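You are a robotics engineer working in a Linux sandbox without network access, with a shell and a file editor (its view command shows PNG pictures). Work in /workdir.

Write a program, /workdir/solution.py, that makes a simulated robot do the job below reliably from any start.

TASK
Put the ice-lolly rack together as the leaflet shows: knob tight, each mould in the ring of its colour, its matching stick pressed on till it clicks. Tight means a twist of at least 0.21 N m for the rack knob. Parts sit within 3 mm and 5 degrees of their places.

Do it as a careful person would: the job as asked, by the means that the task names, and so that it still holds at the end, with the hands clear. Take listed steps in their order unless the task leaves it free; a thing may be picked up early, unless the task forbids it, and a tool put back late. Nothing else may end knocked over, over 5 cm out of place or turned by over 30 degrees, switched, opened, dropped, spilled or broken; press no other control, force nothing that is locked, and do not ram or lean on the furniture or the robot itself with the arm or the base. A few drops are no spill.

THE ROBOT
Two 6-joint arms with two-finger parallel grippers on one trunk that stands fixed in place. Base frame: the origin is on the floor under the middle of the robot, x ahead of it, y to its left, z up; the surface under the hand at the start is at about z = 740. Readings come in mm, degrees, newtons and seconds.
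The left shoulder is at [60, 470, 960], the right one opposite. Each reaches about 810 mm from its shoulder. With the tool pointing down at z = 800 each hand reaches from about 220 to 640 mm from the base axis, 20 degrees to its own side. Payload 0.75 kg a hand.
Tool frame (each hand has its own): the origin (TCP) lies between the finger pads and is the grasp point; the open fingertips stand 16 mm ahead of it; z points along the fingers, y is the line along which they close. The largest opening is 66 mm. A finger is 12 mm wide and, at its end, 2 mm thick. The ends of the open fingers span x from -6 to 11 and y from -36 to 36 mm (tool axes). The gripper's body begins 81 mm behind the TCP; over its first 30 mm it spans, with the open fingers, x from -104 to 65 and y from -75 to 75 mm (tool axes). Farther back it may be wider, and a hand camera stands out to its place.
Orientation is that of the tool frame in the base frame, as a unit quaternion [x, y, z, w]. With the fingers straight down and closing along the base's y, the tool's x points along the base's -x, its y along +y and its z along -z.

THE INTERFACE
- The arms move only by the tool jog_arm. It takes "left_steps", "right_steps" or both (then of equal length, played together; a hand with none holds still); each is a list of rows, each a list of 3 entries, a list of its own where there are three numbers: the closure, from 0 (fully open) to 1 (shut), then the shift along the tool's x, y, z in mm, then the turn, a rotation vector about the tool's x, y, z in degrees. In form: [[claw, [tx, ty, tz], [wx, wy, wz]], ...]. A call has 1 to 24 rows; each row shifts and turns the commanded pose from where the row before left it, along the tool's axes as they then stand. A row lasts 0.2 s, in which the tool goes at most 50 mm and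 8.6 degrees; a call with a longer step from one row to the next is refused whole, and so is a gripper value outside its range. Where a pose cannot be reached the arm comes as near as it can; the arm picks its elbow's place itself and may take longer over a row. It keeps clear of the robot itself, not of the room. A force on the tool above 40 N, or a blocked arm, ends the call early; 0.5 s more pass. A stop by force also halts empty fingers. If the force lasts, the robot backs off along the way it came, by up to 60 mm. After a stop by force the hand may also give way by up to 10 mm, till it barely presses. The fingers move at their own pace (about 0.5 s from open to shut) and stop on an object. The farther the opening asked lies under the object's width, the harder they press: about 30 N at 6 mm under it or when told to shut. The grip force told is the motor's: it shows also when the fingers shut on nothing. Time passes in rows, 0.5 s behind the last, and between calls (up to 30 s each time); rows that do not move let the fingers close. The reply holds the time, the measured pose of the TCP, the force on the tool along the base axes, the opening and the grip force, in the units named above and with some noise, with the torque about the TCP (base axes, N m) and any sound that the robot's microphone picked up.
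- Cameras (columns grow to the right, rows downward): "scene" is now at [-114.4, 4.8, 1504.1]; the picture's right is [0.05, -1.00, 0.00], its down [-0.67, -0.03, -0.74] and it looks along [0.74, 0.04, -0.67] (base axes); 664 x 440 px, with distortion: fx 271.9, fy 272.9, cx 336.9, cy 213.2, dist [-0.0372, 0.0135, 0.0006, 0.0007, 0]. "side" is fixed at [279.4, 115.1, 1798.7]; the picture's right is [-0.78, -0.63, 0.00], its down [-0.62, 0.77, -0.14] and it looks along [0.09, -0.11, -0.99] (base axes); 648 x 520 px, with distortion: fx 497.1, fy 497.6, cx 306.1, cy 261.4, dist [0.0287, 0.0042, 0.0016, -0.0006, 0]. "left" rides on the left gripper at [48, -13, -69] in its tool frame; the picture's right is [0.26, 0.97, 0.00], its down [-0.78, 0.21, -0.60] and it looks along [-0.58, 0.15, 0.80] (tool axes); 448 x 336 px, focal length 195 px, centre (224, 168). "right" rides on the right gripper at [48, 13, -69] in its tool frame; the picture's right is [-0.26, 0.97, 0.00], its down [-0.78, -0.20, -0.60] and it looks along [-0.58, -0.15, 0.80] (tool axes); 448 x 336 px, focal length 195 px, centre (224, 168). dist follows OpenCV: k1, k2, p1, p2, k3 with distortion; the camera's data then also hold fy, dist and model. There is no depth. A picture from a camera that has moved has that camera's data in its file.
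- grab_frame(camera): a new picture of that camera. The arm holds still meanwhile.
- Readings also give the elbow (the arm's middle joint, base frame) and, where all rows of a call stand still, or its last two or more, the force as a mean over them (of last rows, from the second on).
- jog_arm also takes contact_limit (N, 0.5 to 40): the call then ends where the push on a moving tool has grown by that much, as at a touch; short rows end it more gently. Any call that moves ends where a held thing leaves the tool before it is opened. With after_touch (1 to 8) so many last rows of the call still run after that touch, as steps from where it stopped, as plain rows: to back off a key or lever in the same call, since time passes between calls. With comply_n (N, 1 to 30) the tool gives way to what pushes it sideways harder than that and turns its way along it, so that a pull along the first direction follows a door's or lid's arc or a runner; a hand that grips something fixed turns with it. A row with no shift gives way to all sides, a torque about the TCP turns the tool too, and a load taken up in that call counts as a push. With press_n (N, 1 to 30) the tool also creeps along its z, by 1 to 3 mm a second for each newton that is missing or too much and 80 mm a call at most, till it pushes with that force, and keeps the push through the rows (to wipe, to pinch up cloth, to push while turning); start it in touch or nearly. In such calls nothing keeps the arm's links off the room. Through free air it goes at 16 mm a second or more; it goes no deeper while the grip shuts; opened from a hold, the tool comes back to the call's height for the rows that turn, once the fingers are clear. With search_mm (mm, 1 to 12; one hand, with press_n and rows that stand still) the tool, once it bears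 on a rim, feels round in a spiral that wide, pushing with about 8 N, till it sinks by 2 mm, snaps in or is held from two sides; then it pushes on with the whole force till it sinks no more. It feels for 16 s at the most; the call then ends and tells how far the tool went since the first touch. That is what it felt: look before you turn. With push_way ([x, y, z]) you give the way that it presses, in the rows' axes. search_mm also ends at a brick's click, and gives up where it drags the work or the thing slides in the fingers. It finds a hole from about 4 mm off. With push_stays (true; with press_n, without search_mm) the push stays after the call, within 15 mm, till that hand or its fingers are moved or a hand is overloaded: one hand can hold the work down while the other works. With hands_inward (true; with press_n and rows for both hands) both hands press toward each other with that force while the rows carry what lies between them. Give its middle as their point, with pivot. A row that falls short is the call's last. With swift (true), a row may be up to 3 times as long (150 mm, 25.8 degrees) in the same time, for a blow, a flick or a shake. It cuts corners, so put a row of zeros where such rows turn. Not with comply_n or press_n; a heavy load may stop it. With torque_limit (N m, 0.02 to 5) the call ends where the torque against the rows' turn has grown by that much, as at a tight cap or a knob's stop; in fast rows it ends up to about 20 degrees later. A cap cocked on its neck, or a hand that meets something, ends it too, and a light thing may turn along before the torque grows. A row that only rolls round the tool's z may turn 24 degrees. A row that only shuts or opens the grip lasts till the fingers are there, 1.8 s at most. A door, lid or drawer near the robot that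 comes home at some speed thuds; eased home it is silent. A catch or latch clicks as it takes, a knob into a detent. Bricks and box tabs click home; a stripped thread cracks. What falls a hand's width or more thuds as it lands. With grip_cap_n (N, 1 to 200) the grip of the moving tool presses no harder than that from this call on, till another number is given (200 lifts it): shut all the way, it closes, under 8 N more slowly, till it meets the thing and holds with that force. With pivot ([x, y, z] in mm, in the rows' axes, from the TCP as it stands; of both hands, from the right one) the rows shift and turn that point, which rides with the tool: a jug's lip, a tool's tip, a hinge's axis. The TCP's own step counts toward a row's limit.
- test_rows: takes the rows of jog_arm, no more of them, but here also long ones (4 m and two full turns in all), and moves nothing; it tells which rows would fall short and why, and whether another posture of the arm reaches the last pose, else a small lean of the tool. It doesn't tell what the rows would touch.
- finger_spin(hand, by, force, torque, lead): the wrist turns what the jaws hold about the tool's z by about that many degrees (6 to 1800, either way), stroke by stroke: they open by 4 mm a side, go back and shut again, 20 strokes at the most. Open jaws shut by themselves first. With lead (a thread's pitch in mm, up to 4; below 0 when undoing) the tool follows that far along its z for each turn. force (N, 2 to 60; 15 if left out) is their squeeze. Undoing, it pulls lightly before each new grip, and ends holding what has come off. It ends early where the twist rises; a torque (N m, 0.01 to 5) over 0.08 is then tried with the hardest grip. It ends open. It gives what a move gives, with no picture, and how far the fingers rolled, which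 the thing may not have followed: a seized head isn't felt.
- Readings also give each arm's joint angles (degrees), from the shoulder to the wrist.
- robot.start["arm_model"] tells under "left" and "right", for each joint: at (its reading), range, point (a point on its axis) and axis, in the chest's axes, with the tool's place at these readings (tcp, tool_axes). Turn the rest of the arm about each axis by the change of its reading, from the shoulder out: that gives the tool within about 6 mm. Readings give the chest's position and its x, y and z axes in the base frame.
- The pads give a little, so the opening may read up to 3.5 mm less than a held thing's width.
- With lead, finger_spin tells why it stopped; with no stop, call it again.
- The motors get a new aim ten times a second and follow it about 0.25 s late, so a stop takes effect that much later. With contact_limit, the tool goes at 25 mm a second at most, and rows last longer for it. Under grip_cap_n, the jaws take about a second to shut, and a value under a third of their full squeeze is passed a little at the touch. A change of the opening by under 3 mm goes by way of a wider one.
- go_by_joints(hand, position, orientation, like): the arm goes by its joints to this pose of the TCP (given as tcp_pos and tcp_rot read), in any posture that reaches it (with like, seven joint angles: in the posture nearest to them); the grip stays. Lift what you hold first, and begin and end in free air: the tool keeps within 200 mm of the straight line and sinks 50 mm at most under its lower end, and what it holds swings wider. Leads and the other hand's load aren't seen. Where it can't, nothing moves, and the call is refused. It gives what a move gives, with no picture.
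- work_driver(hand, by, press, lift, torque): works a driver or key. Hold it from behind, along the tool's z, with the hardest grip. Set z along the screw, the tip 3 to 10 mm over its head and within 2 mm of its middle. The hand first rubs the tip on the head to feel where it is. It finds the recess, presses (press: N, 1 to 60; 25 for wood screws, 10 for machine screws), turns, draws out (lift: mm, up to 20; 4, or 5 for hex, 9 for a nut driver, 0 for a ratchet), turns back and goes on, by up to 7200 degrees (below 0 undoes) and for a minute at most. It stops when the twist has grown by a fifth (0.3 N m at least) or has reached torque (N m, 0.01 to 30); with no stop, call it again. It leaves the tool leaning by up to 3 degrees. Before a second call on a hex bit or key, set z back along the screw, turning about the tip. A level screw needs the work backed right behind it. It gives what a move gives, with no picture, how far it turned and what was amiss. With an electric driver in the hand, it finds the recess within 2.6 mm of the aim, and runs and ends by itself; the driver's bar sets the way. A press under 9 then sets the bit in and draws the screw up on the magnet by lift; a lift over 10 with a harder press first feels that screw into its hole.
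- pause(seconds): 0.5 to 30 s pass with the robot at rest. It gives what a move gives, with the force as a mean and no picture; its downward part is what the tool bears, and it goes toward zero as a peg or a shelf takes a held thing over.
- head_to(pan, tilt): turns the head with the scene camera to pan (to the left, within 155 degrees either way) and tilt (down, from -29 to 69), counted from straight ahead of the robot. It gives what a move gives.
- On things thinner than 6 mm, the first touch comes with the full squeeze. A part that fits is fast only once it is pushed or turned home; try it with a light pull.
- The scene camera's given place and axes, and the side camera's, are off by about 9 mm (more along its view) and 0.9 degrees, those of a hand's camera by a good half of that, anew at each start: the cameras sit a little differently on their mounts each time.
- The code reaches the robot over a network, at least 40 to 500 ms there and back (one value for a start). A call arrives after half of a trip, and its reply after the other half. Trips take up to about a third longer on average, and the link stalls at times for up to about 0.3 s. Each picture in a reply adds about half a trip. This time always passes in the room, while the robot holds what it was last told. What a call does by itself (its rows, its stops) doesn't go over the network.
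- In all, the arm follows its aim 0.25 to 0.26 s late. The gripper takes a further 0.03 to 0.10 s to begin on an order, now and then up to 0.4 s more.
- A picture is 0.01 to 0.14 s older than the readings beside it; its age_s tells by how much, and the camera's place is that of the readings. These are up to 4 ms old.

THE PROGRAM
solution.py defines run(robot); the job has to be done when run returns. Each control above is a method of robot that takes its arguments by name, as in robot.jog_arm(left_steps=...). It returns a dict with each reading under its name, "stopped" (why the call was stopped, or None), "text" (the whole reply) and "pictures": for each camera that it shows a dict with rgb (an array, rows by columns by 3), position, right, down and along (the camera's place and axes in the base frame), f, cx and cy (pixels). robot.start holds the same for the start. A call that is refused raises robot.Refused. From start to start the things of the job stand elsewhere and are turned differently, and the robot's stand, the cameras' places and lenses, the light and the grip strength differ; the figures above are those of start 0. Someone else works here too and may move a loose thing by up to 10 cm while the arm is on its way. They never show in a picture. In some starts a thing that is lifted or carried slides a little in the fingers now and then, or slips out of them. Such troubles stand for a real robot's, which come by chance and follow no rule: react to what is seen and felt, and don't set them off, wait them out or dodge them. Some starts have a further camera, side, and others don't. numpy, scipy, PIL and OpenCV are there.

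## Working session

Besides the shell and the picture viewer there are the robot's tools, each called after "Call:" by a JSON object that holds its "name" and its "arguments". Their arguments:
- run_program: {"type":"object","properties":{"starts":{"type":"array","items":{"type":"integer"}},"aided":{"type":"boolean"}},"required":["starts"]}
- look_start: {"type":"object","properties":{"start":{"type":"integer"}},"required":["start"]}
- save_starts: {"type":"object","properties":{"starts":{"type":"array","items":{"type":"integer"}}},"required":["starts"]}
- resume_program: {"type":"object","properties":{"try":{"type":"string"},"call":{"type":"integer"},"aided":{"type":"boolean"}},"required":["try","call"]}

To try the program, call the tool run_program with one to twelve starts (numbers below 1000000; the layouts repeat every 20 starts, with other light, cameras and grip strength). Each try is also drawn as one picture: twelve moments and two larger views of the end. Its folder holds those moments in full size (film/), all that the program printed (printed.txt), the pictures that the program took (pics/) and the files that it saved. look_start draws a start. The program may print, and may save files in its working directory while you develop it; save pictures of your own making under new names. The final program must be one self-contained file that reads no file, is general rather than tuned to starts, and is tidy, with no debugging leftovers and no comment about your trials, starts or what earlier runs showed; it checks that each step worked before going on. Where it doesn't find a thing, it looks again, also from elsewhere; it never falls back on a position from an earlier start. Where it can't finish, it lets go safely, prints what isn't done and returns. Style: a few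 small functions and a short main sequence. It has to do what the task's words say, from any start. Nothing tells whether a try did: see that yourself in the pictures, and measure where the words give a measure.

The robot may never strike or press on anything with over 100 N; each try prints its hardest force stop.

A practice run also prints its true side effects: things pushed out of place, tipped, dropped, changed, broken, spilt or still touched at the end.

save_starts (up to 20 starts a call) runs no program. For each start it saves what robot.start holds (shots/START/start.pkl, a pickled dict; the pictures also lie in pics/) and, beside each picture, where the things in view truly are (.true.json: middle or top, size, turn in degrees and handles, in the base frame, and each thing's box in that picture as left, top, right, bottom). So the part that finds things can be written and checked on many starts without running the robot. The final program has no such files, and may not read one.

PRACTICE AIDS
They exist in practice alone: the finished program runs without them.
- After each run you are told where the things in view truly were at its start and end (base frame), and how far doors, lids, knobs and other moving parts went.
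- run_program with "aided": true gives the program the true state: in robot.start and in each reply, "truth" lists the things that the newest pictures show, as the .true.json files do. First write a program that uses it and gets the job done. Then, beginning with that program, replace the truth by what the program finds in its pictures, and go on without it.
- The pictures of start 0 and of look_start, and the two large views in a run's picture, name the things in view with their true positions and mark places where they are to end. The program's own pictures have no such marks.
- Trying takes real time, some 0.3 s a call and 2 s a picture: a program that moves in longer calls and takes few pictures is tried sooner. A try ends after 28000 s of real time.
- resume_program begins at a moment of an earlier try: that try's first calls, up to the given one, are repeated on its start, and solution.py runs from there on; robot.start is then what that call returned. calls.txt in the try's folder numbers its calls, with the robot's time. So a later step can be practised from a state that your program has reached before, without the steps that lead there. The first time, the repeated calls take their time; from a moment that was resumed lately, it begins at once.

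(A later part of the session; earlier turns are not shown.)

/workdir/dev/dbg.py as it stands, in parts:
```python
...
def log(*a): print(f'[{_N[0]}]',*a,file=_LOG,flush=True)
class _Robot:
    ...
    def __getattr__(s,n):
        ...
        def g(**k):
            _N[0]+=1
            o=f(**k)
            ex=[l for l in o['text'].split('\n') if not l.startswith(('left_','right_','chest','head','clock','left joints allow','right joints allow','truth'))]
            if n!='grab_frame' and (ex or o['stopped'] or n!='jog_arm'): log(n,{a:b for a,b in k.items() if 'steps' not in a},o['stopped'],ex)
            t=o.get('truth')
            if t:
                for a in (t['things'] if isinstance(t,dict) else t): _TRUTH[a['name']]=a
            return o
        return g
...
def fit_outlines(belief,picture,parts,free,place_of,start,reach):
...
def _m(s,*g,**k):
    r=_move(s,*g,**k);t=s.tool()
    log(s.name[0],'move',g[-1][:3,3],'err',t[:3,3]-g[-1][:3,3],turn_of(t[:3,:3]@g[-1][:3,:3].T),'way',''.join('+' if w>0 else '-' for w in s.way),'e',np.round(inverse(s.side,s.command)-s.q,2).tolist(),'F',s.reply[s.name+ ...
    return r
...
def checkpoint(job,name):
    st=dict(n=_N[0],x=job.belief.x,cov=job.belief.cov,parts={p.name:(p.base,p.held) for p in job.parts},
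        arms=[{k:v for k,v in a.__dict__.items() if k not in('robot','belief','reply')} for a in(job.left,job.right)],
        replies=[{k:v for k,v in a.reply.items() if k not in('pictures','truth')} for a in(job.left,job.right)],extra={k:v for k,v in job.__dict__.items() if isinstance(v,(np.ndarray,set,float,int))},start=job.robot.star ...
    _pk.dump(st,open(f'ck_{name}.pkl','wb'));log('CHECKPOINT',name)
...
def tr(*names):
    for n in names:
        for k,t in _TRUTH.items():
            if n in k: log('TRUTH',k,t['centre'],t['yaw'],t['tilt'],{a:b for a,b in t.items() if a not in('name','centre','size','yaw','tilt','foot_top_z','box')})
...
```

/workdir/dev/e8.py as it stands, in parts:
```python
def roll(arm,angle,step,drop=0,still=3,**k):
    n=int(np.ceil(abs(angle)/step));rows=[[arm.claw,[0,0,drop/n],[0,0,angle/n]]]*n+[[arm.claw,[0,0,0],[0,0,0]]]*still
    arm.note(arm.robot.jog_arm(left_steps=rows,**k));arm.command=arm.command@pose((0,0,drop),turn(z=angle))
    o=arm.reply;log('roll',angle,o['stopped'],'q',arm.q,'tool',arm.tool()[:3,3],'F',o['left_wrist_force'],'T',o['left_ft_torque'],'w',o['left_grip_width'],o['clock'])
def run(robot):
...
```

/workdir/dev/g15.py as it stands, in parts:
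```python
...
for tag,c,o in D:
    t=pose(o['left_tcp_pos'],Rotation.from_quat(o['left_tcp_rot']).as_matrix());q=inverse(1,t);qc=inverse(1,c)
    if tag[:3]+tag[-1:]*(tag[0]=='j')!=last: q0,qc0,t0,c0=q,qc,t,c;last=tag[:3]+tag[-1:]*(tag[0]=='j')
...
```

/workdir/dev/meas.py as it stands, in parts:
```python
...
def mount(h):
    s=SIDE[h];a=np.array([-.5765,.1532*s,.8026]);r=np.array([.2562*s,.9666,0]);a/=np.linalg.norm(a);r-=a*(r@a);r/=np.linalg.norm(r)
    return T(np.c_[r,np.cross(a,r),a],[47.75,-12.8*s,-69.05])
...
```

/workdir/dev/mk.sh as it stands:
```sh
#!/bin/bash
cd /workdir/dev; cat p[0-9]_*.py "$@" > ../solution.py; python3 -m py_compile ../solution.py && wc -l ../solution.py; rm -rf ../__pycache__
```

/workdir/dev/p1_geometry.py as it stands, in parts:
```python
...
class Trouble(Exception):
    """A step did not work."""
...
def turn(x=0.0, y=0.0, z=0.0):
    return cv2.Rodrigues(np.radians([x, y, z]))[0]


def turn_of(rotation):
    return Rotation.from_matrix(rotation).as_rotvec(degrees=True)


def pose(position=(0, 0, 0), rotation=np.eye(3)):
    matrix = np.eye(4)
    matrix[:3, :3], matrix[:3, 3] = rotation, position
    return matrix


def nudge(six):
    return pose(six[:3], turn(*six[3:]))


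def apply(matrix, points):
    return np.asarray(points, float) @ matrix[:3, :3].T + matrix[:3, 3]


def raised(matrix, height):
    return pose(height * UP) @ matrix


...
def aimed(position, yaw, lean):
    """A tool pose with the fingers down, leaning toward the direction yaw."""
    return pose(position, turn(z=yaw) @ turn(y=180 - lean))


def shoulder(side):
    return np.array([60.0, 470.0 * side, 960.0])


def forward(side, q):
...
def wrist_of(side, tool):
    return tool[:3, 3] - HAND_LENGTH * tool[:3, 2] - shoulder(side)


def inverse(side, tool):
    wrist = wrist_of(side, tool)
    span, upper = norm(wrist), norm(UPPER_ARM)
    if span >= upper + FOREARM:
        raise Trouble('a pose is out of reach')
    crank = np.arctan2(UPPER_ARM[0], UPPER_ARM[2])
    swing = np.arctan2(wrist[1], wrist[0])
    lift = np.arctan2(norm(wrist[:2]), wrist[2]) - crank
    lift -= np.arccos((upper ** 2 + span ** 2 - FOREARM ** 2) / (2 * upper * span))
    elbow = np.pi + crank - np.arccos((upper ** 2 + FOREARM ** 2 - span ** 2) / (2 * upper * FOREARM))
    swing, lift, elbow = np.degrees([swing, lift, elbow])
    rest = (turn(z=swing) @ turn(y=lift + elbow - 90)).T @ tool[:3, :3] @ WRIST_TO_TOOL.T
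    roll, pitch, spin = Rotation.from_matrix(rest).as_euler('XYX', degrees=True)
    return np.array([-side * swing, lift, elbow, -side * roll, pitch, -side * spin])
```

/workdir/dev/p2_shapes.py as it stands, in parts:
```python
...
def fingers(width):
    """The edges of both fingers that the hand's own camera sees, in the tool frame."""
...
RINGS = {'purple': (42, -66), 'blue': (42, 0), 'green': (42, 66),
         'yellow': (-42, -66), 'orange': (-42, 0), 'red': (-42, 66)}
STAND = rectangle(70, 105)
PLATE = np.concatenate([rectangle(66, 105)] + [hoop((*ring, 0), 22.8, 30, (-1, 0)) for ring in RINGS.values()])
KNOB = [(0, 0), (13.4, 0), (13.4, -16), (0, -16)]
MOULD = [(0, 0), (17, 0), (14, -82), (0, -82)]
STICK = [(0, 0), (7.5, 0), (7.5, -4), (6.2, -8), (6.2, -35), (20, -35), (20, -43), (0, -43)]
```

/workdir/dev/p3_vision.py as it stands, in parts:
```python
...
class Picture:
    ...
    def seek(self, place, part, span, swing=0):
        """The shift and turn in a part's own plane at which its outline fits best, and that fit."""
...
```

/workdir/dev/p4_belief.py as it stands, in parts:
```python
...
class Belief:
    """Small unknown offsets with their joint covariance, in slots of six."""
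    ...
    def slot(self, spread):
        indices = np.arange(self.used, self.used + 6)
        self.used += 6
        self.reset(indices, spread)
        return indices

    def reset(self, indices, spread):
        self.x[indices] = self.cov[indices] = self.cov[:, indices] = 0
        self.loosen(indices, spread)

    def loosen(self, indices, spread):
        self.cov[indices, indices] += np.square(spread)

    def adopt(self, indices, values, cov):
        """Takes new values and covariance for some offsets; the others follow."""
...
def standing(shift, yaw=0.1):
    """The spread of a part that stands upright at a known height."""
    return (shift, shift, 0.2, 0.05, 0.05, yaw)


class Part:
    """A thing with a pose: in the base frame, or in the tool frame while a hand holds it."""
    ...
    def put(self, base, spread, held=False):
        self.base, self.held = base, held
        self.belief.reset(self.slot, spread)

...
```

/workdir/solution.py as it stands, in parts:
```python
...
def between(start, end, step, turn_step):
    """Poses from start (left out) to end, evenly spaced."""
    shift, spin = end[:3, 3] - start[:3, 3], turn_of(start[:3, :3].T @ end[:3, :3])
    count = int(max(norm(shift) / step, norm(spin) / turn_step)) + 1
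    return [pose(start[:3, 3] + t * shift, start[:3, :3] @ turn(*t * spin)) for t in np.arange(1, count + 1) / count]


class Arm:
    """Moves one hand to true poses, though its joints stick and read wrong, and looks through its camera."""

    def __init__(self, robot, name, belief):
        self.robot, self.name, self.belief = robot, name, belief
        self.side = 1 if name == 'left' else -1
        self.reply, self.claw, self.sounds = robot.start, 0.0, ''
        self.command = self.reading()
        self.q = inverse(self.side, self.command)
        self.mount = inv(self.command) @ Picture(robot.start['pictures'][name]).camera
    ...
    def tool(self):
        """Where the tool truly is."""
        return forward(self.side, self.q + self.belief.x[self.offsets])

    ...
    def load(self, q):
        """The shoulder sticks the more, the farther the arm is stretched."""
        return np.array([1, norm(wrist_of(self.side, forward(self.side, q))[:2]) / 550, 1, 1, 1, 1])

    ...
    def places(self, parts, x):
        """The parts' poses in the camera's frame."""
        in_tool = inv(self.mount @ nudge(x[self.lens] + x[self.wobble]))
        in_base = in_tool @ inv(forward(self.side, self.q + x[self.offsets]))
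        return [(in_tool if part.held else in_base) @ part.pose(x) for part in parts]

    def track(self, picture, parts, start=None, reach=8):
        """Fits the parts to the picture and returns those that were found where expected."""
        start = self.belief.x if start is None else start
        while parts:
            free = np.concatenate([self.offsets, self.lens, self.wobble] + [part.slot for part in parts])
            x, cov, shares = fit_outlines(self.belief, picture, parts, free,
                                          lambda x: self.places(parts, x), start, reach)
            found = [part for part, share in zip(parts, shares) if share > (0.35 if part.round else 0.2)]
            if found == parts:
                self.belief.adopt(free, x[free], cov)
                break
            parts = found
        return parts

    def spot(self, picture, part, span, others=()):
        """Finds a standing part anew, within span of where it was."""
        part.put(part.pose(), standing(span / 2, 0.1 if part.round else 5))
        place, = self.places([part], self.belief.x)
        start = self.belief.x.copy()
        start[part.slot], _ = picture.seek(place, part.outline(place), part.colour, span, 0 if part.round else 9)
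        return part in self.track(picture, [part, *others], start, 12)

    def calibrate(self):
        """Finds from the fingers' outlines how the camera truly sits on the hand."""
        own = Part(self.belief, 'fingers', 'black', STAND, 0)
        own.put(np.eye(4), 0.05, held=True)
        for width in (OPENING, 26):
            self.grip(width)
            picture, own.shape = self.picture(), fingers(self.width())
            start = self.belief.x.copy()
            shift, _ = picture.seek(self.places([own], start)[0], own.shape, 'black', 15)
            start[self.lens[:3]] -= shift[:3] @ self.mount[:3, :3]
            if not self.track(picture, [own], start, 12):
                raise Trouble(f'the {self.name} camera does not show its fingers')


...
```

```bash
cd /workdir/dev; cp p5_arm.py old_p5.txt; cp p6_task.py old_p6.txt; cat > p5_arm.py <<'E'

# ---------------------------------------------------------------- one arm

OPENING, AJAR = 66.1, 52.0
SAFE_HEIGHT = 930.0


def between(start, end, step, turn_step):
    """Poses from start (left out) to end, evenly spaced."""
    shift, spin = end[:3, 3] - start[:3, 3], turn_of(start[:3, :3].T @ end[:3, :3])
    count = int(max(norm(shift) / step, norm(spin) / turn_step)) + 1
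    return [pose(start[:3, 3] + t * shift, start[:3, :3] @ turn(*t * spin)) for t in np.arange(1, count + 1) / count]


class Arm:
    """Moves one hand to true poses, though its joints stick and read wrong, and looks through its camera."""

    def __init__(self, robot, name, belief):
        self.robot, self.name, self.belief = robot, name, belief
        self.side = 1 if name == 'left' else -1
        self.reply, self.claw, self.heard = robot.start, 0.0, ''
        self.command = self.reading()
        self.q = inverse(self.side, self.command)
        self.mount = inv(self.command) @ Picture(robot.start['pictures'][name]).camera
        self.offsets = belief.slot(2.5)
        self.lens = belief.slot((4, 4, 6, 0.35, 0.35, 0.35))
        self.wobble = belief.slot(1)
        self.lag = {1: np.array([0.15, -0.25, -0.1, 0.2, 0.3, 0.2]),
                    -1: np.array([-0.15, -2.8, -1.1, -0.15, -0.3, -0.2])}

    def reading(self):
        return pose(self.reply[self.name + '_tcp_pos'],
                    Rotation.from_quat(self.reply[self.name + '_tcp_rot']).as_matrix())

    def tool(self):
        """Where the tool truly is."""
        return forward(self.side, self.q + self.belief.x[self.offsets])

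    def width(self):
        return self.reply[self.name + '_grip_width']

    def twist(self):
        """The torque with which the tool turns clockwise about its own axis."""
        return -self.reading()[:3, 2] @ self.reply[self.name + '_ft_torque']

    def note(self, reply):
        self.reply = reply
        self.heard += reply['text'].lower()
        self.moved_to(inverse(self.side, self.reading()))

    def moved_to(self, q):
        self.belief.loosen(self.offsets, 0.025 * np.sqrt(np.abs(q - self.q).max()))
        self.q = q

    def play(self, commands, turn_step=8, **options):
        """Sends the tool's commanded poses as rows and tells whether all of them ran."""
        rows = []
        for command in commands:
            for step in between(self.command, command, 45, turn_step):
                change = inv(self.command) @ step
                rows.append([self.claw, change[:3, 3].tolist(), turn_of(change[:3, :3]).tolist()])
                self.command = step
        for first in range(0, len(rows), 24):
            self.note(self.robot.jog_arm(**{self.name + '_steps': rows[first:first + 24]}, **options))
            if self.reply['stopped'] or 'out of reach' in self.reply['text']:
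                self.command = forward(self.side, self.q + self.lag_at(self.q, 1 if self.reply['stopped'] else 0))
                return False
        return True

    def load(self, q):
        """The shoulder sticks the more, the farther the arm is stretched."""
        return np.array([1, norm(wrist_of(self.side, forward(self.side, q))[:2]) / 550, 1, 1, 1, 1])

    def lag_at(self, q, way):
        """How far the command must lead a joint that goes up (1), down (-1) or stays (0)."""
        return (1 + way) / 2 * self.lag[1] + (1 - way) / 2 * self.lag[-1] * self.load(q)

    def joints(self, tool):
        return inverse(self.side, tool) - self.belief.x[self.offsets]

    def move(self, *goals, step=25, free=True):
        """Goes along straight lines; in free air it learns the joints' lags from what it misses."""
        path = [self.tool()]
        for goal in goals:
            path += between(path[-1], goal, step, 6)
        if step > 12:
            path[-1:] = between(path[-2], path[-1], 10, 3) + [path[-1]]
        commands, anchor, since, way = [], self.q, self.q, np.zeros(6)
        for q in map(self.joints, path[1:]):
            moving = np.abs(q - anchor) > 0.12
            now = np.where(moving, np.sign(q - anchor), way)
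            since, anchor, way = np.where(now != way, anchor, since), np.where(moving, q, anchor), now
            commands.append(forward(self.side, q + self.lag_at(q, way)))
        if self.play(commands) and free:
            miss = np.clip(q - self.q, -0.8, 0.8) * np.clip(np.abs(q - since) / 0.5, 0.4, 1) * 0.4
            self.lag[1] += miss * (way > 0)
            self.lag[-1] += miss * (way < 0) / self.load(q)

    def rise(self, height=SAFE_HEIGHT):
        """Goes up; where the arm is too short for that, also back toward its shoulder."""
        tool = self.tool()
        if tool[2, 3] < height:
            goal = raised(tool, height - tool[2, 3])
            wrist = wrist_of(self.side, goal) * (1, 1, 0)
            inward = max(0, norm(wrist) - np.sqrt(590 ** 2 - wrist_of(self.side, goal)[2] ** 2))
            self.move(pose(-inward * wrist / norm(wrist)) @ goal, step=15, free=False)

    def travel(self, goal):
        """Goes up, then by joints through free air; afterwards the commanded pose is known exactly."""
        self.rise()
        q = self.joints(goal)
        q += self.lag_at(q, 0)
        self.command = forward(self.side, q)
        self.note(self.robot.go_by_joints(hand=self.name, position=self.command[:3, 3].tolist(),
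                                          orientation=Rotation.from_matrix(self.command[:3, :3]).as_quat().tolist(),
                                          like=np.insert(q, 2, 0).tolist()))

    def park(self):
        self.travel(aimed((330, 420 * self.side, 1000), 0, 0))

    def grip(self, width):
        self.claw = float(np.clip(1 - width / OPENING, 0, 1))
        self.play([self.command])

    def roll(self, angle, turn_step, sink=0, **options):
        """Turns the tool clockwise about its own axis."""
        return self.play([self.command @ pose((0, 0, t * sink), turn(z=t * angle)) for t in (0.5, 1, 1, 1)],
                         turn_step, **options)

    def press(self, force, rows):
        self.play([self.command] * rows, press_n=force, push_way=(-self.tool()[2, :3]).tolist())

    def least_lean(self, least, poses):
        """The smallest lean at which the hand reaches all of poses(lean)."""
        for lean in range(least, 51):
            if all(norm(wrist_of(self.side, tool)) < 590 for tool in poses(lean)):
                return lean
        raise Trouble(f'the {self.name} hand cannot reach so far')

    def viewpoint(self, target, yaw, distance):
        def view(lean):
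            return aimed(target, yaw, lean) @ pose((-10, 0, -distance))
        return view(self.least_lean(15, lambda lean: [view(lean)]))

    def picture(self):
        picture = Picture(self.robot.grab_frame(camera=self.name)['pictures'][self.name])
        self.moved_to(inverse(self.side, picture.camera @ inv(self.mount)))
        self.belief.reset(self.wobble, (0.2, 0.2, 0.2, 0.07, 0.07, 0.07))
        return picture

    def places(self, parts, x):
        """The parts' poses in the camera's frame."""
        in_tool = inv(self.mount @ nudge(x[self.lens] + x[self.wobble]))
        in_base = in_tool @ inv(forward(self.side, self.q + x[self.offsets]))
        return [(in_tool if part.held else in_base) @ part.pose(x) for part in parts]

    def track(self, picture, parts, start=None, reach=8):
        """Fits the parts to the picture and returns those that were found where expected."""
        start = self.belief.x if start is None else start
        while parts:
            free = np.concatenate([self.offsets, self.lens, self.wobble] + [part.slot for part in parts])
            x, cov, shares = fit_outlines(self.belief, picture, parts, free,
                                          lambda x: self.places(parts, x), start, reach)
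            found = [part for part, share in zip(parts, shares) if share > (0.35 if part.round else 0.2)]
            if found == parts:
                self.belief.adopt(free, x[free], cov)
                break
            parts = found
        return parts

    def spot(self, picture, part, span, swing=9):
        """Finds a standing part anew, within span of where it was."""
        part.put(part.pose(), standing(span / 2, 0.1 if part.round else swing / 2))
        place, = self.places([part], self.belief.x)
        start = self.belief.x.copy()
        start[part.slot], _ = picture.seek(place, part, span, 0 if part.round else swing)
        return bool(self.track(picture, [part], start, 12))

    def calibrate(self):
        """Finds from the fingers' outlines how the camera truly sits on the hand."""
        own = Part(self.belief, 'fingers', 'black', STAND, 0)
        own.put(np.eye(4), 0.05, held=True)
        for width in (OPENING, 26):
            self.grip(width)
            picture, own.shape = self.picture(), fingers(self.width())
            start = self.belief.x.copy()
            shift, _ = picture.seek(self.places([own], start)[0], own, 15)
            start[self.lens[:3]] -= shift[:3] @ self.mount[:3, :3]
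            if not self.track(picture, [own], start, 12):
                raise Trouble(f'the {self.name} camera does not show its fingers')
        self.grip(AJAR)
E
cat > p6_task.py <<'E'

# ---------------------------------------------------------------- the job

BASE_TOP, PLATE_RISE, KNOB_HEIGHT, STUD_RISE = 752.0, 43.0, 38.0, 13.0
MOULD_RISE, STICK_RISE = 39.0, 83.0  # their tops above the plate
WORK_X = 310.0


class Job:
    def __init__(self, robot):
        self.robot, self.belief = robot, Belief()
        self.left, self.right = Arm(robot, 'left', self.belief), Arm(robot, 'right', self.belief)
        self.stand = Part(self.belief, 'stand', 'white', STAND, BASE_TOP)
        self.plate = Part(self.belief, 'plate', 'white', PLATE, 773)
        self.knob = Part(self.belief, 'knob', 'teal', KNOB, 786)
        self.moulds = {colour: Part(self.belief, colour + ' mould', colour, MOULD, 830) for colour in RINGS}
        self.sticks = {colour: Part(self.belief, colour + ' stick', colour, STICK, 852) for colour in RINGS}
        self.parts = [self.stand, self.plate, self.knob, *self.moulds.values(), *self.sticks.values()]

    def overview(self):
        for arm in (self.left, self.right):
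            arm.park()
        self.robot.head_to(pan=0, tilt=50)
        return Picture(self.robot.grab_frame(camera='scene')['pictures']['scene'])

    def survey(self, picture, part, centre, span):
        """Finds a part roughly with the head's camera."""
        base = pose((*centre, part.top))
        shift, _ = picture.seek(inv(picture.camera) @ base, part, span, 0 if part.round else 12)
        part.put(base @ nudge(shift), standing(20))

    def prepare(self):
        picture = self.overview()
        for arm in (self.left, self.right):
            arm.calibrate()
        self.survey(picture, self.stand, (490, 0), (120, 120))
        self.survey(picture, self.plate, (620, 220), (100, 140))
        self.survey(picture, self.knob, (620, 90), (70, 140))
        for colour in RINGS:
            self.survey(picture, self.moulds[colour], (470, 240), (140, 170))
            self.survey(picture, self.sticks[colour], (500, -270), (140, 190))

    def find(self, arm, part, yaw):
        """Looks for a part with the hand's camera: from near, from farther, and where the head sees it."""
        for distance, span, anew in ((160, 66, False), (230, 132, False), (180, 66, True)):
            if anew:
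                self.survey(self.overview(), part, part.pose()[:2, 3], 150)
            arm.travel(arm.viewpoint(part.pose()[:3, 3], yaw, distance))
            if arm.spot(arm.picture(), part, span, 15):
                return
        raise Trouble(f'the {part.name} was not found')

    def pick(self, arm, part, point, yaw, lean):
        """Grips a part at a point of its own frame."""
        def grasp(lean, height):
            return part.pose() @ raised(aimed(point, yaw, lean), height)

        lean = arm.least_lean(lean, lambda lean: [grasp(lean, 0), grasp(lean, 50)])
        for height, step in ((70, 25), (35, 8)):
            arm.move(grasp(lean, height), step=step)
            if not arm.track(arm.picture(), [part]):
                raise Trouble(f'the {part.name} is not where it was')
        arm.move(grasp(lean, 14), step=7)
        arm.move(grasp(lean, 0), step=5)
        arm.grip(0)
        if arm.width() < 6:
            raise Trouble(f'the fingers missed the {part.name}')
        part.put(inv(arm.tool()) @ part.pose(), (1.2, 1.2, 1.2, 2, 2, 0.1 if part.round else 2), held=True)

    def check_hold(self, arm, part, *others):
        """Sees how the part lies in the fingers now."""
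        if arm.width() < 6:
            raise Trouble(f'the {part.name} slipped out')
        picture = arm.picture()
        self.belief.loosen(part.slot, (0.2, 0.2, 0.5, 0.5, 0.5, 0.1))
        if part not in arm.track(picture, [part, *others]):
            self.belief.loosen(part.slot, (2, 2, 4, 3, 3, 0.1))
            arm.track(picture, [part], reach=24)

    def lower(self, arm, part, seat, entry, depth, *others):
        """Lowers the held part from entry, where it meets the other part, to depth over seat()."""
        def to(height, **options):
            arm.move(raised(seat(), height) @ inv(part.pose()), **options)

        def height():
            return (inv(seat()) @ arm.tool() @ part.pose())[2, 3]

        for _ in range(8):
            to(entry + 22, step=15)
            self.check_hold(arm, part, *others)
            to(entry + 15, step=4)
            to(entry + 9, step=4)
            self.check_hold(arm, part, *others)
            to(entry + 3, step=4)
            for goal in (max(entry - 3, depth), max(entry - 9, depth), depth):
                to(goal, step=4, free=False)
                if height() > goal + 4:
                    break
            self.check_hold(arm, part, *others)
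            if height() < max(depth, 0) + 2.5:
                return
        raise Trouble(f'the {part.name} does not go into its place')

    def release(self, arm, part, place):
        arm.grip(AJAR)
        part.put(place, standing(2, 0.1 if part.round else 2))
        arm.move(raised(arm.tool(), 45), step=10, free=False)

    def on_plate(self, x, y, rise):
        return pose(apply(self.plate.pose(), (x, y, rise)))

    def draw_stand_near(self):
        """An upright hand, as the knob needs it, does not reach the stand where it is."""
        arm, stand = self.left, self.stand
        self.find(arm, stand, -40)
        arm.move(arm.viewpoint(stand.pose()[:3, 3], -10, 130))
        arm.track(arm.picture(), [stand])
        self.pick(arm, stand, (0, 0, 25), -50, 25)
        start = arm.tool() @ stand.pose()
        place = pose((WORK_X, np.clip(start[1, 3], -45, 0), BASE_TOP))
        drawn = pose((WORK_X + 20 - start[0, 3], 0, 0)) @ start
        arm.move(drawn @ inv(stand.pose()), place @ inv(stand.pose()), step=12, free=False)
        arm.move(arm.tool(), free=False)
        self.release(arm, stand, place)
        self.find(arm, stand, -20)

    def fit_plate(self):
        arm, plate, stand = self.left, self.plate, self.stand

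        def seat():
            return raised(stand.pose(), PLATE_RISE)

        self.find(arm, plate, 0)
        self.pick(arm, plate, (-42, 33, 6), 0, 5)
        arm.move(raised(arm.tool(), 20), step=6, free=False)
        self.check_hold(arm, plate)
        arm.rise(885)
        arm.move(raised(seat(), 85) @ inv(plate.pose()), step=18)
        self.check_hold(arm, plate, stand)
        self.lower(arm, plate, seat, STUD_RISE, -2, stand)
        self.release(arm, plate, seat())
        arm.track(arm.picture(), [plate])

    def bring_knob(self):
        """The hand reaches the knob only leaning, so it stands it on the plate to grip it anew."""
        arm, knob = self.left, self.knob

        def seat():
            return self.on_plate(0, 45, KNOB_HEIGHT)

        self.find(arm, knob, -52)
        self.pick(arm, knob, (0, 0, -7), -52, 25)
        arm.move(raised(arm.tool(), 30), step=8, free=False)
        arm.rise(905)
        arm.move(raised(seat(), 80) @ inv(knob.pose()), step=20)
        self.lower(arm, knob, seat, 0, -2, self.plate)
        self.release(arm, knob, seat())

    def start_knob(self):
        arm, knob = self.left, self.knob
        self.pick(arm, knob, (0, 0, -3), -52, 0)
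        arm.move(raised(arm.tool(), 35), step=8, free=False)
        self.lower(arm, knob, lambda: self.on_plate(0, 0, KNOB_HEIGHT), STUD_RISE, 5.5, self.plate)

    def tighten_knob(self):
        arm = self.left
        arm.roll(arm.q[5] + 140, 12, 0.5, torque_limit=0.2)
        for _ in range(12):
            arm.grip(40)
            arm.roll(arm.q[5] - 140, 23)
            arm.move(pose(self.on_plate(0, 0, KNOB_HEIGHT - 2)[:3, 3], arm.tool()[:3, :3]), free=False)
            arm.grip(0)
            if not arm.roll(250, 12, 0.8, torque_limit=0.15):
                arm.roll(24, 1.5, press_n=15, push_stays=True)
                if arm.twist() > 0.36:
                    break
        else:
            raise Trouble('the knob does not get tight')
        self.release(arm, self.knob, self.on_plate(0, 0, KNOB_HEIGHT))
        self.find(arm, self.plate, -30)

    def fit_mould(self, colour):
        arm, mould = self.left, self.moulds[colour]

        def seat():
            return self.on_plate(*RINGS[colour], MOULD_RISE)

        lean = arm.least_lean(20, lambda lean: [raised(seat(), 85) @ aimed((0, 0, 0), -40, lean)])
        self.find(arm, mould, -40)
        self.pick(arm, mould, (0, 0, -12), -40, lean)
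        arm.move(raised(arm.tool(), 25), step=7, free=False)
        self.check_hold(arm, mould)
        arm.rise(920)
        arm.move(raised(seat(), 95) @ inv(mould.pose()))
        self.lower(arm, mould, seat, PLATE_RISE, -1, self.plate)
        self.release(arm, mould, seat())
        arm.track(arm.picture(), [mould, self.plate])

    def fit_stick(self, colour):
        arm, stick, mould = self.right, self.sticks[colour], self.moulds[colour]

        def seat():
            return raised(mould.pose(), STICK_RISE - MOULD_RISE)

        mould.put(self.on_plate(*RINGS[colour], MOULD_RISE), standing(1.5))
        lean = arm.least_lean(20, lambda lean: [raised(seat(), 90) @ aimed((0, 0, 0), 40, lean)])
        self.find(arm, stick, 40)
        self.pick(arm, stick, (0, 0, -13), 40, lean)
        arm.move(raised(arm.tool(), 55), step=7, free=False)
        self.check_hold(arm, stick)
        arm.rise(970)
        arm.move(raised(seat(), 105) @ inv(stick.pose()))
        self.check_hold(arm, stick, self.plate)
        arm.move(raised(seat(), 65) @ inv(stick.pose()), step=10)
        self.check_hold(arm, stick, mould, self.plate)
        self.lower(arm, stick, seat, 8, 5, self.plate)
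        arm.heard = ''
        for force in (10, 15, 20, 25, 30):
            arm.press(force, 10)
            if 'click' in arm.heard:
                break
        self.release(arm, stick, seat())
        arm.track(arm.picture(), [stick, self.plate])

    def meet_rack(self):
        """Lets the right hand learn its errors from views of the plate."""
        arm = self.right
        self.find(arm, self.plate, 40)
        for yaw, distance in ((0, 130), (60, 120)):
            arm.move(arm.viewpoint(self.plate.pose()[:3, 3], yaw, distance))
            arm.track(arm.picture(), [self.plate])
E
cat > e10.py <<'E'

def run(robot):
    j=Job(robot);j.prepare();tr('')
    for p in j.parts: log(p.name,p.pose()[:3,3])
    steps=[('draw_stand_near',),('fit_plate',),('bring_knob',),('start_knob',),('tighten_knob',)]+[('fit_mould',c) for c in RINGS]+[('meet_rack',)]+[('fit_stick',c) for c in RINGS]
    for n,*a in steps:
        if n=='meet_rack': j.left.park()
        log('=== STEP',n,*a);getattr(j,n)(*a);tr(*([a[0]+' lolly '+n[4:]] if a else ['stand','plate','knob']));checkpoint(j,n+''.join(a))
    j.overview()
E
python3 - <<'E'
s=open('dbg.py').read()
s=s.replace("""'way',''.join('+' if w>0 else '-' for w in s.way),""","")
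s=s.replace("if n!='grab_frame' and (ex or o['stopped'] or n!='jog_arm'): log(n,{a:b for a,b in k.items() if 'steps' not in a},o['stopped'],ex)",
"""op={a:b for a,b in k.items() if 'steps' not in a and a not in('position','orientation','like','push_way')}
            h='right' if 'right_steps' in k or k.get('hand')=='right' else 'left'
            if n!='grab_frame' and (ex or o['stopped'] or op): log(n,op,ex,o.get(h+'_tcp_pos'),'F',o.get(h+'_wrist_force'),'T',o.get(h+'_ft_torque'),'w',o.get(h+'_grip_width'),'q6',o.get(h+'_joint angles',[0])[-1],'t',o['clock'])""")
s=s.replace("for a in (t['things'] if isinstance(t,dict) else t): _TRUTH[a['name']]=a","""for a in (t['things'] if isinstance(t,dict) else t): _TRUTH[a['name']]=a
                _pk.dump(t,open(f't{_N[0]:03d}.pkl','wb'))""")
s=s.replace("if k not in('robot','belief','reply')}","if k not in('robot','belief','reply','heard')}")
open('dbg.py','w').write(s)
E
./mk.sh e10.py dbg.py
```

```text
835 ../solution.py
```

Call:
{"name": "run_program", "arguments": {"starts": [0,10,6], "aided": true}}

```text
start 0: the program ran to its end; ended at 297 s after 167 calls; force stops 0; side effects: none; picture: runs/012_start0/film.png
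truly, at the start (base frame, mm): lolly stand middle [490.0, -4.0, 774.0], turned -91.0 degrees; lolly rack plate middle [627.0, 230.0, 770.0], turned -90.0 degrees; red lolly mould middle [497.0, 230.0, 789.0], turned 180.0 degrees; orange lolly mould middle [427.0, 300.0, 789.0], turned 180.0 degrees; yellow lolly mould middle [497.0, 160.0, 789.0], turned 180.0 degrees; green lolly mould middle [427.0, 160.0, 789.0], turned 180.0 degrees; blue lolly mould middle [497.0, 300.0, 789.0], turned 180.0 degrees; purple lolly mould middle [427.0, 230.0, 789.0], turned 180.0 degrees; rack knob middle [627.0, 85.0, 767.0], turned 180.0 degrees; red lolly stick middle [446.0, -303.0, 807.0], turned 177.0 degrees; orange lolly stick middle [516.0, -307.0, 807.0], turned 177.0 degrees; yellow lolly stick middle [522.0, -167.0, 807.0], turned 177.0 degrees; green lolly stick middle [452.0, -163.0, 807.0], turned 177.0 degrees; blue lolly stick middle [449.0, -233.0, 807.0], turned 177.0 degrees; purple lolly stick middle [519.0, -237.0, 807.0], turned 177.0 degrees; mould board middle [462.0, 230.0, 750.0], turned -90.0 degrees
truly, at the end (base frame, mm): lolly stand middle [323.0, -7.0, 774.0], turned -98.0 degrees; lolly rack plate middle [324.0, -8.0, 792.0], turned -98.0 degrees; red lolly mould middle [497.0, 230.0, 789.0], turned 180.0 degrees; orange lolly mould middle [427.0, 300.0, 789.0], turned 180.0 degrees; yellow lolly mould middle [497.0, 160.0, 789.0], turned 180.0 degrees; green lolly mould middle [427.0, 160.0, 789.0], turned 180.0 degrees; blue lolly mould middle [497.0, 300.0, 789.0], turned 180.0 degrees; purple lolly mould middle [427.0, 230.0, 789.0], turned 180.0 degrees; rack knob middle [323.0, -7.0, 814.0], turned -8.0 degrees; red lolly stick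 middle [446.0, -303.0, 807.0], turned 177.0 degrees; orange lolly stick middle [516.0, -307.0, 807.0], turned 177.0 degrees; yellow lolly stick middle [522.0, -167.0, 807.0], turned 177.0 degrees; green lolly stick middle [452.0, -163.0, 807.0], turned 177.0 degrees; blue lolly stick middle [449.0, -233.0, 807.0], turned 177.0 degrees; purple lolly stick middle [519.0, -237.0, 807.0], turned 177.0 degrees; mould board middle [462.0, 230.0, 750.0], turned -90.0 degrees
call last):
  File "solution.py", line 832, in run
    try: _run(r)
         ~~~~^^^
  File "solution.py", line 758, in run
    log('=== STEP',n,*a);getattr(j,n)(*a);tr(*([a[0]+' lolly '+n[4:]] if a else ['stand','plate','knob']));checkpoint(j,n+''.join(a))
                         ~~~~~~~~~~~~^^^^
  File "solution.py", line 709, in fit_mould
    self.pick(arm, mould, (0, 0, -12), -40, lean)
    ~~~~~~~~~^^^^^^^^^^^^^^^^^^^^^^^^^^^^^^^^^^^^
  File "solution.py", line 581, in pick
    raise Trouble(f'the {part.name} is not where it was')
<run_path>.Trouble: the purple mould is not where it was

start 10: the program ran to its end; ended at 287 s after 175 calls; force stops 0; side effects: none; picture: runs/012_start10/film.png
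truly, at the start (base frame, mm): lolly stand middle [469.0, -62.0, 774.0], turned -93.0 degrees; lolly rack plate middle [627.0, 180.0, 770.0], turned -90.0 degrees; red lolly mould middle [483.0, 188.0, 789.0], turned -174.0 degrees; orange lolly mould middle [406.0, 249.0, 789.0], turned -174.0 degrees; yellow lolly mould middle [491.0, 118.0, 789.0], turned -174.0 degrees; green lolly mould middle [422.0, 110.0, 789.0], turned -174.0 degrees; blue lolly mould middle [476.0, 257.0, 789.0], turned -174.0 degrees; purple lolly mould middle [414.0, 180.0, 789.0], turned -174.0 degrees; rack knob middle [627.0, 35.0, 767.0], turned 180.0 degrees; red lolly stick middle [474.0, -386.0, 807.0], turned -170.0 degrees; orange lolly stick middle [542.0, -373.0, 807.0], turned -170.0 degrees; yellow lolly stick middle [517.0, -235.0, 807.0], turned -170.0 degrees; green lolly stick middle [449.0, -248.0, 807.0], turned -170.0 degrees; blue lolly stick middle [461.0, -317.0, 807.0], turned -170.0 degrees; purple lolly stick middle [530.0, -304.0, 807.0], turned -170.0 degrees; stick block middle [496.0, -311.0, 774.0], turned -80.0 degrees
truly, at the end (base frame, mm): lolly stand middle [322.0, -53.0, 774.0], turned -174.0 degrees; lolly rack plate middle [321.0, -53.0, 792.0], turned -174.0 degrees; red lolly mould middle [483.0, 188.0, 789.0], turned -174.0 degrees; orange lolly mould middle [406.0, 249.0, 789.0], turned -174.0 degrees; yellow lolly mould middle [491.0, 118.0, 789.0], turned -174.0 degrees; green lolly mould middle [422.0, 110.0, 789.0], turned -174.0 degrees; blue lolly mould middle [476.0, 257.0, 789.0], turned -174.0 degrees; purple lolly mould middle [414.0, 180.0, 789.0], turned -174.0 degrees; rack knob middle [322.0, -53.0, 814.0], turned 68.0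 degrees; red lolly stick middle [474.0, -386.0, 807.0], turned -170.0 degrees; orange lolly stick middle [542.0, -373.0, 807.0], turned -170.0 degrees; yellow lolly stick middle [517.0, -235.0, 807.0], turned -170.0 degrees; green lolly stick middle [449.0, -248.0, 807.0], turned -170.0 degrees; blue lolly stick middle [461.0, -317.0, 807.0], turned -170.0 degrees; purple lolly stick middle [530.0, -304.0, 807.0], turned -170.0 degrees; mould board middle [449.0, 184.0, 750.0], turned -84.0 degrees
call last):
  File "solution.py", line 832, in run
    try: _run(r)
         ~~~~^^^
  File "solution.py", line 758, in run
    log('=== STEP',n,*a);getattr(j,n)(*a);tr(*([a[0]+' lolly '+n[4:]] if a else ['stand','plate','knob']));checkpoint(j,n+''.join(a))
                         ~~~~~~~~~~~~^^^^
  File "solution.py", line 709, in fit_mould
    self.pick(arm, mould, (0, 0, -12), -40, lean)
    ~~~~~~~~~^^^^^^^^^^^^^^^^^^^^^^^^^^^^^^^^^^^^
  File "solution.py", line 581, in pick
    raise Trouble(f'the {part.name} is not where it was')
<run_path>.Trouble: the purple mould is not where it was

start 6: the program ran to its end; ended at 460 s after 331 calls; force stops 0; side effects: wj mould blue is still touched; picture: runs/012_start6/film.png
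truly, at the start (base frame, mm): lolly stand middle [527.0, 22.0, 774.0], turned -88.0 degrees; lolly rack plate middle [671.0, 265.0, 770.0], turned -92.0 degrees; red lolly mould middle [537.0, 290.0, 789.0], turned -175.0 degrees; orange lolly mould middle [461.0, 354.0, 789.0], turned -175.0 degrees; yellow lolly mould middle [542.0, 220.0, 789.0], turned -175.0 degrees; green lolly mould middle [472.0, 214.0, 789.0], turned -175.0 degrees; blue lolly mould middle [531.0, 359.0, 789.0], turned -175.0 degrees; purple lolly mould middle [467.0, 284.0, 789.0], turned -175.0 degrees; rack knob middle [667.0, 120.0, 767.0], turned 178.0 degrees; red lolly stick middle [498.0, -283.0, 807.0], turned 171.0 degrees; orange lolly stick middle [567.0, -294.0, 807.0], turned 171.0 degrees; yellow lolly stick middle [588.0, -155.0, 807.0], turned 171.0 degrees; green lolly stick middle [519.0, -145.0, 807.0], turned 171.0 degrees; blue lolly stick middle [508.0, -214.0, 807.0], turned 171.0 degrees; purple lolly stick middle [578.0, -225.0, 807.0], turned 171.0 degrees; stick block middle [543.0, -219.0, 774.0], turned -99.0 degrees
truly, at the end (base frame, mm): lolly stand middle [309.0, -3.0, 774.0], turned -158.0 degrees; lolly rack plate middle [308.0, -3.0, 792.0], turned -158.0 degrees; red lolly mould middle [536.0, 290.0, 789.0], turned -175.0 degrees; orange lolly mould middle [461.0, 354.0, 789.0], turned -175.0 degrees; yellow lolly mould middle [542.0, 220.0, 789.0], turned -175.0 degrees; green lolly mould middle [472.0, 214.0, 789.0], turned -175.0 degrees; blue lolly mould middle [377.0, 45.0, 836.0], turned -174.0 degrees; purple lolly mould middle [384.0, -17.0, 793.0], turned -173.0 degrees; rack knob middle [309.0, -3.0, 814.0], turned 92.0 degrees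; red lolly stick middle [498.0, -283.0, 807.0], turned 171.0 degrees; orange lolly stick middle [567.0, -294.0, 807.0], turned 171.0 degrees; yellow lolly stick middle [588.0, -155.0, 807.0], turned 171.0 degrees; green lolly stick middle [519.0, -145.0, 807.0], turned 171.0 degrees; blue lolly stick middle [508.0, -214.0, 807.0], turned 171.0 degrees; purple lolly stick middle [578.0, -225.0, 807.0], turned 171.0 degrees; mould board middle [501.0, 287.0, 750.0], turned -85.0 degrees
ine 832, in run
    try: _run(r)
         ~~~~^^^
  File "solution.py", line 758, in run
    log('=== STEP',n,*a);getattr(j,n)(*a);tr(*([a[0]+' lolly '+n[4:]] if a else ['stand','plate','knob']));checkpoint(j,n+''.join(a))
                         ~~~~~~~~~~~~^^^^
  File "solution.py", line 714, in fit_mould
    self.lower(arm, mould, seat, PLATE_RISE, -1, self.plate)
    ~~~~~~~~~~^^^^^^^^^^^^^^^^^^^^^^^^^^^^^^^^^^^^^^^^^^^^^^
  File "solution.py", line 621, in lower
    raise Trouble(f'the {part.name} does not go into its place')
<run_path>.Trouble: the blue mould does not go into its place
```

```bash
cd /workdir/runs; for s in 0 10 6; do echo "--- $s"; sed -n '/STEP tighten/,/STEP fit_mould/p' 012_start$s/log.txt | grep -v "l grip (40\|CHECK" | cut -c1-60,150-330 | tail -14; done; sed -n '/STEP fit_mould/,/Traceback/p' 012_start0/log.txt | cut -c1-200;  sed -n '/STEP fit_mould/,/STEP fit_mould blue/p' 012_start6/log.txt | cut -c1-200 | grep -v move
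```

```text
--- 0
[153] l move [319.7 -14.8 831. ] err [ 5.5 -2.3 -5.1] [-1.4 
[154] l grip (0,) 26.3 30.0 [323.8 -17.4 826.2]
[155] jog_arm {'torque_limit': 0.15} ['stopped in row 2 (lef] [326.5, -7.9, 823.6] F [1.4, -1.1, -0.4] T [-0.11, -0.22, -0.4] w 26.3 q6 136.2 t 278.2
[156] jog_arm {'press_n': 15, 'push_stays': True} [] [323.2,
[157] l grip (52.0,) 52.1 0.1 [326.4 -20.1 814.2]
[158] l move [326.4 -20.1 859.2] err [ 4.5 -0.8 -7.6] [-1.6 
[159] l move [330.9 -20.8 930. ] err [ 3.9  0.7 -7.1] [-1.7 
[160] go_by_joints {'hand': 'left'} [] [297.5, 8.1, 942.6] F
[161] fit plate 0.90 d[ 5.  -1.9  0.9] at[325.7 -14.7 795. ]
[161] TRUTH lolly stand [323.0, -7.0, 774.0] -98.0 0 {}
[161] TRUTH lolly rack plate [324.0, -8.0, 792.0] -98.0 0 {}
[161] TRUTH plate rest [627.0, 200.0, 754.0] -90.0 0 {}
[161] TRUTH rack knob [323.0, -7.0, 814.0] -8.0 0 {}
[161] === STEP fit_mould purple
--- 10
[161] l move [317.5 -47.2 831.1] err [  2.6  -0.7 -18.1] [-10
[162] l grip (0,) 22.3 33.0 [319.  -48.4 813.5]
[163] jog_arm {'torque_limit': 0.15} ['stopped in row 3 (lef] [315.1, -48.9, 814.6] F [-1.3, 1.8, 0.6] T [-0.12, -0.11, -0.27] w 22.3 q6 136.1 t 269.0
[164] jog_arm {'press_n': 15, 'push_stays': True} [] [314.1,
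[165] l grip (52.0,) 50.6 0.0 [317.4 -55.2 809.8]
[166] l move [317.4 -55.2 854.8] err [ 2.7 -1.3 -8.1] [-1.5 
[167] l move [313.1 -42.3 930. ] err [ 2.4 -0.4 -5.5] [-2.1 
[168] go_by_joints {'hand': 'left'} [] [287.5, -31.4, 946.1]
[169] fit plate 0.27 d[41.7 41.5  1.1] at[358.6 -11.2 795.1]
[169] TRUTH lolly stand [322.0, -53.0, 774.0] -174.0 0 {}
[169] TRUTH lolly rack plate [321.0, -53.0, 792.0] -174.0 0 
[169] TRUTH plate rest [627.0, 150.0, 754.0] -90.0 0 {}
[169] TRUTH rack knob [322.0, -53.0, 814.0] 68.0 0 {}
[169] === STEP fit_mould purple
--- 6
[181] l move [318.3  -0.9 831.1] err [-0.2  0.4  6.2] [ 0.2 
[182] l grip (0,) 26.0 32.9 [317.7  -0.6 837.1]
[183] jog_arm {'torque_limit': 0.15} ['stopped in row 11 (le'] [308.8, 1.5, 837.4] F [1.7, -1.6, 0.9] T [0.07, 0.1, -0.27] w 26.0 q6 37.9 t 297.4
[184] jog_arm {'press_n': 15, 'push_stays': True} [] [311.6,
[185] l grip (52.0,) 52.0 0.1 [318.8  -1.  821.3]
[186] l move [318.8  -1.  866.3] err [ 3.5 -2.  -7.4] [-1.5 
[187] l move [322.3  -3.  930. ] err [ 1.9 -0.3 -5.3] [-1.9 
[188] go_by_joints {'hand': 'left'} [] [284.9, 16.9, 945.9] 
[189] fit plate 0.26 d[23.9 46.   0.8] at[336.3  38.3 795.1]
[189] TRUTH lolly stand [308.0, -3.0, 774.0] -158.0 0 {}
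[189] TRUTH lolly rack plate [308.0, -3.0, 792.0] -158.0 0 {
[189] TRUTH plate rest [670.0, 235.0, 754.0] -92.0 0 {}
[189] TRUTH rack knob [308.0, -3.0, 814.0] 93.0 0 {}
[189] === STEP fit_mould purple
[161] === STEP fit_mould purple
[162] go_by_joints {'hand': 'left'} [] [413.9, 267.4, 978.6] F [11.4, -7.1, 2.2] T [0.23, 0.22, 0.03] w 52.1 q6 -11.8 t 292.1
[163] fit purple mould 0.37 d[ -8.1 -18.7   0.1] at[433.2 223.5 830. ];
[164] l move [433.2 223.5 888. ] err [0.7 0.1 1. ] [-0.1  0.1  0.4] e [0.24, -0.14, 0.07, 0.03, -0.37, -0.06] F [2.2, 0.2, 5.7] w 52.1 t 294.7
[165] fit purple mould 0.41 d[1.8 0.5 1. ] at[434.8 224.  830. ];
[166] l move [434.8 224.  853. ] err [ 0.4 -0.9  0.5] [-0.1 -0.2 -0.2] e [-0.14, -0.14, -0.02, -0.05, -0.05, 0.17] F [1.1, -2.3, 5.2] w 52.1 t 296.6
[167] fit purple mould 0.34 d[ 0.  -0.2 -0.1] at[434.9 223.9 830. ];
[167] Traceback (most recent call last):
[189] === STEP fit_mould purple
[190] go_by_joints {'hand': 'left'} [] [446.3, 326.9, 985.7] F [14.3, -4.6, 1.9] T [0.09, -0.03, 0.0] w 52.0 q6 -23.7 t 310.6
[191] fit purple mould 0.58 d[ -0.5 -22.1  -1.3] at[473.3 282.2 830. ];
[193] fit purple mould 0.63 d[-0.4  0.2  0.3] at[472.2 282.5 830. ];
[195] fit purple mould 0.54 d[-0.3 -0.6  0.1] at[472.5 282.3 830. ];
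[198] l grip (0,) 32.5 33.2 [471.9 282.5 816.2]
[200] fit purple mould* 0.64 d[-0.3 -0.7 -0.5] at[ -5.3  -0.3 -12.3][-19.7   0.1 -53.8];
[204] fit purple mould* 0.36 d[-0.1  0.1  0.1] at[ -5.3  -0.3 -12.4][-19.8   0.1 -53.8]; plate 0.27 d[ 0.7  2.1 -0.3] at[337.1  41.1 795.1][0.  0.  7.2];
[207] fit purple mould* 0.43 d[-0.1  0.1  0. ] at[ -5.1  -0.3 -12.5][-20.    0.1 -53.7]; plate 0.26 d[-0.1 -0.1  0.2] at[337.1  41.  795.1][-0.   0.   7.2];
[212] fit purple mould* 0.32 d[ 0.1  0.2 -0.4] at[ -5.   -0.2 -12.2][-21.1  -0.4 -53.3]; plate 0.29 d[ 0.1 -0.9  0.9] at[337.   39.3 795.1][-0.  0.  7.];
[212] fit plate 0.29 d[ 0.1 -1.   0.9] at[337.1  39.5 795.1][-0.  0.  7.];
[212] fit purple mould* 0.50 d[-1.3  0.5  0. ] at[ -3.9  -0.7 -13. ][-22.1  -0.3 -52.9];
[214] fit purple mould* 0.53 d[-0.2  0.1  0.1] at[ -3.8  -0.9 -13.2][-22.   -0.7 -52.9]; plate 0.29 d[-0.2  0.7 -0.1] at[337.5  38.2 795.1][-0.  0.  7.];
[217] fit purple mould* 0.51 d[-0.3  0.1  0.1] at[ -3.6  -1.  -13.3][-22.1  -0.8 -52.8]; plate 0.26 d[-0.   0.3 -0.2] at[337.4  38.4 795.1][-0.  0.  7.];
[222] fit purple mould* 0.45 d[ 0.1 -0.1 -0. ] at[ -3.7  -1.  -13.3][-22.2  -0.9 -52.8]; plate 0.26 d[-0. -1.  1.] at[337.8  36.4 795.1][-0.  0.  7.];
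[224] fit purple mould* 0.51 d[-0.1  0.   0.1] at[ -3.7  -1.1 -13.4][-22.3  -1.  -52.8]; plate 0.26 d[ 0.1  0.5 -0.2] at[337.9  36.  795.1][-0.  0.  7.];
[227] fit purple mould* 0.51 d[-0.1  0.   0.1] at[ -3.6  -1.1 -13.5][-22.6  -1.  -52.6]; plate 0.26 d[-0.2  0.1 -0.2] at[337.8  36.1 795.1][-0.  0.  7.];
[232] fit purple mould* 0.40 d[ 0.1 -0.1  0. ] at[ -3.7  -1.1 -13.5][-22.7  -1.4 -52.6]; plate 0.27 d[-0.3 -0.5  0.2] at[337.8  35.6 795.1][-0.  0.  7.];
[234] fit purple mould* 0.51 d[-0.1 -0.1  0.1] at[ -3.7  -1.2 -13.5][-23.   -1.4 -52.5]; plate 0.27 d[ 0.1  0.3 -0.1] at[337.8  35.3 795.1][-0.  0.  7.];
[237] fit purple mould* 0.45 d[-0.2  0.   0.1] at[ -3.7  -1.3 -13.7][-23.1  -1.4 -52.4]; plate 0.26 d[-0.   0.2 -0. ] at[337.9  35.4 795.1][-0.  0.  7.];
[242] fit purple mould* 0.26 d[-0.   0.1  0. ] at[ -3.6  -1.3 -13.7][-23.2  -1.5 -52.4]; plate 0.19 d[-0.   0.3 -0.3] at[337.8  35.6 795.1][-0.  0.  7.];
[242] fit purple mould* 0.29 d[-0.4  0.3  0.4] at[ -3.4  -1.4 -14.2][-23.9  -1.3 -52.1];
[243] l grip (52.0,) 52.5 0.0 [389.7 -25.4 819.7]
[245] fit purple mould 0.39 d[-1.8  0.8 -0.4] at[387.3 -24.7 834.1]; plate 0.26 d[-0.1 -0.1 -0.2] at[339.2  34.7 795.1][-0.   0.   7.1];
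[245] TRUTH purple lolly mould [384.0, -17.0, 793.0] -173.0 0 {}
[245] CHECKPOINT fit_mouldpurple
[245] === STEP fit_mould blue
```

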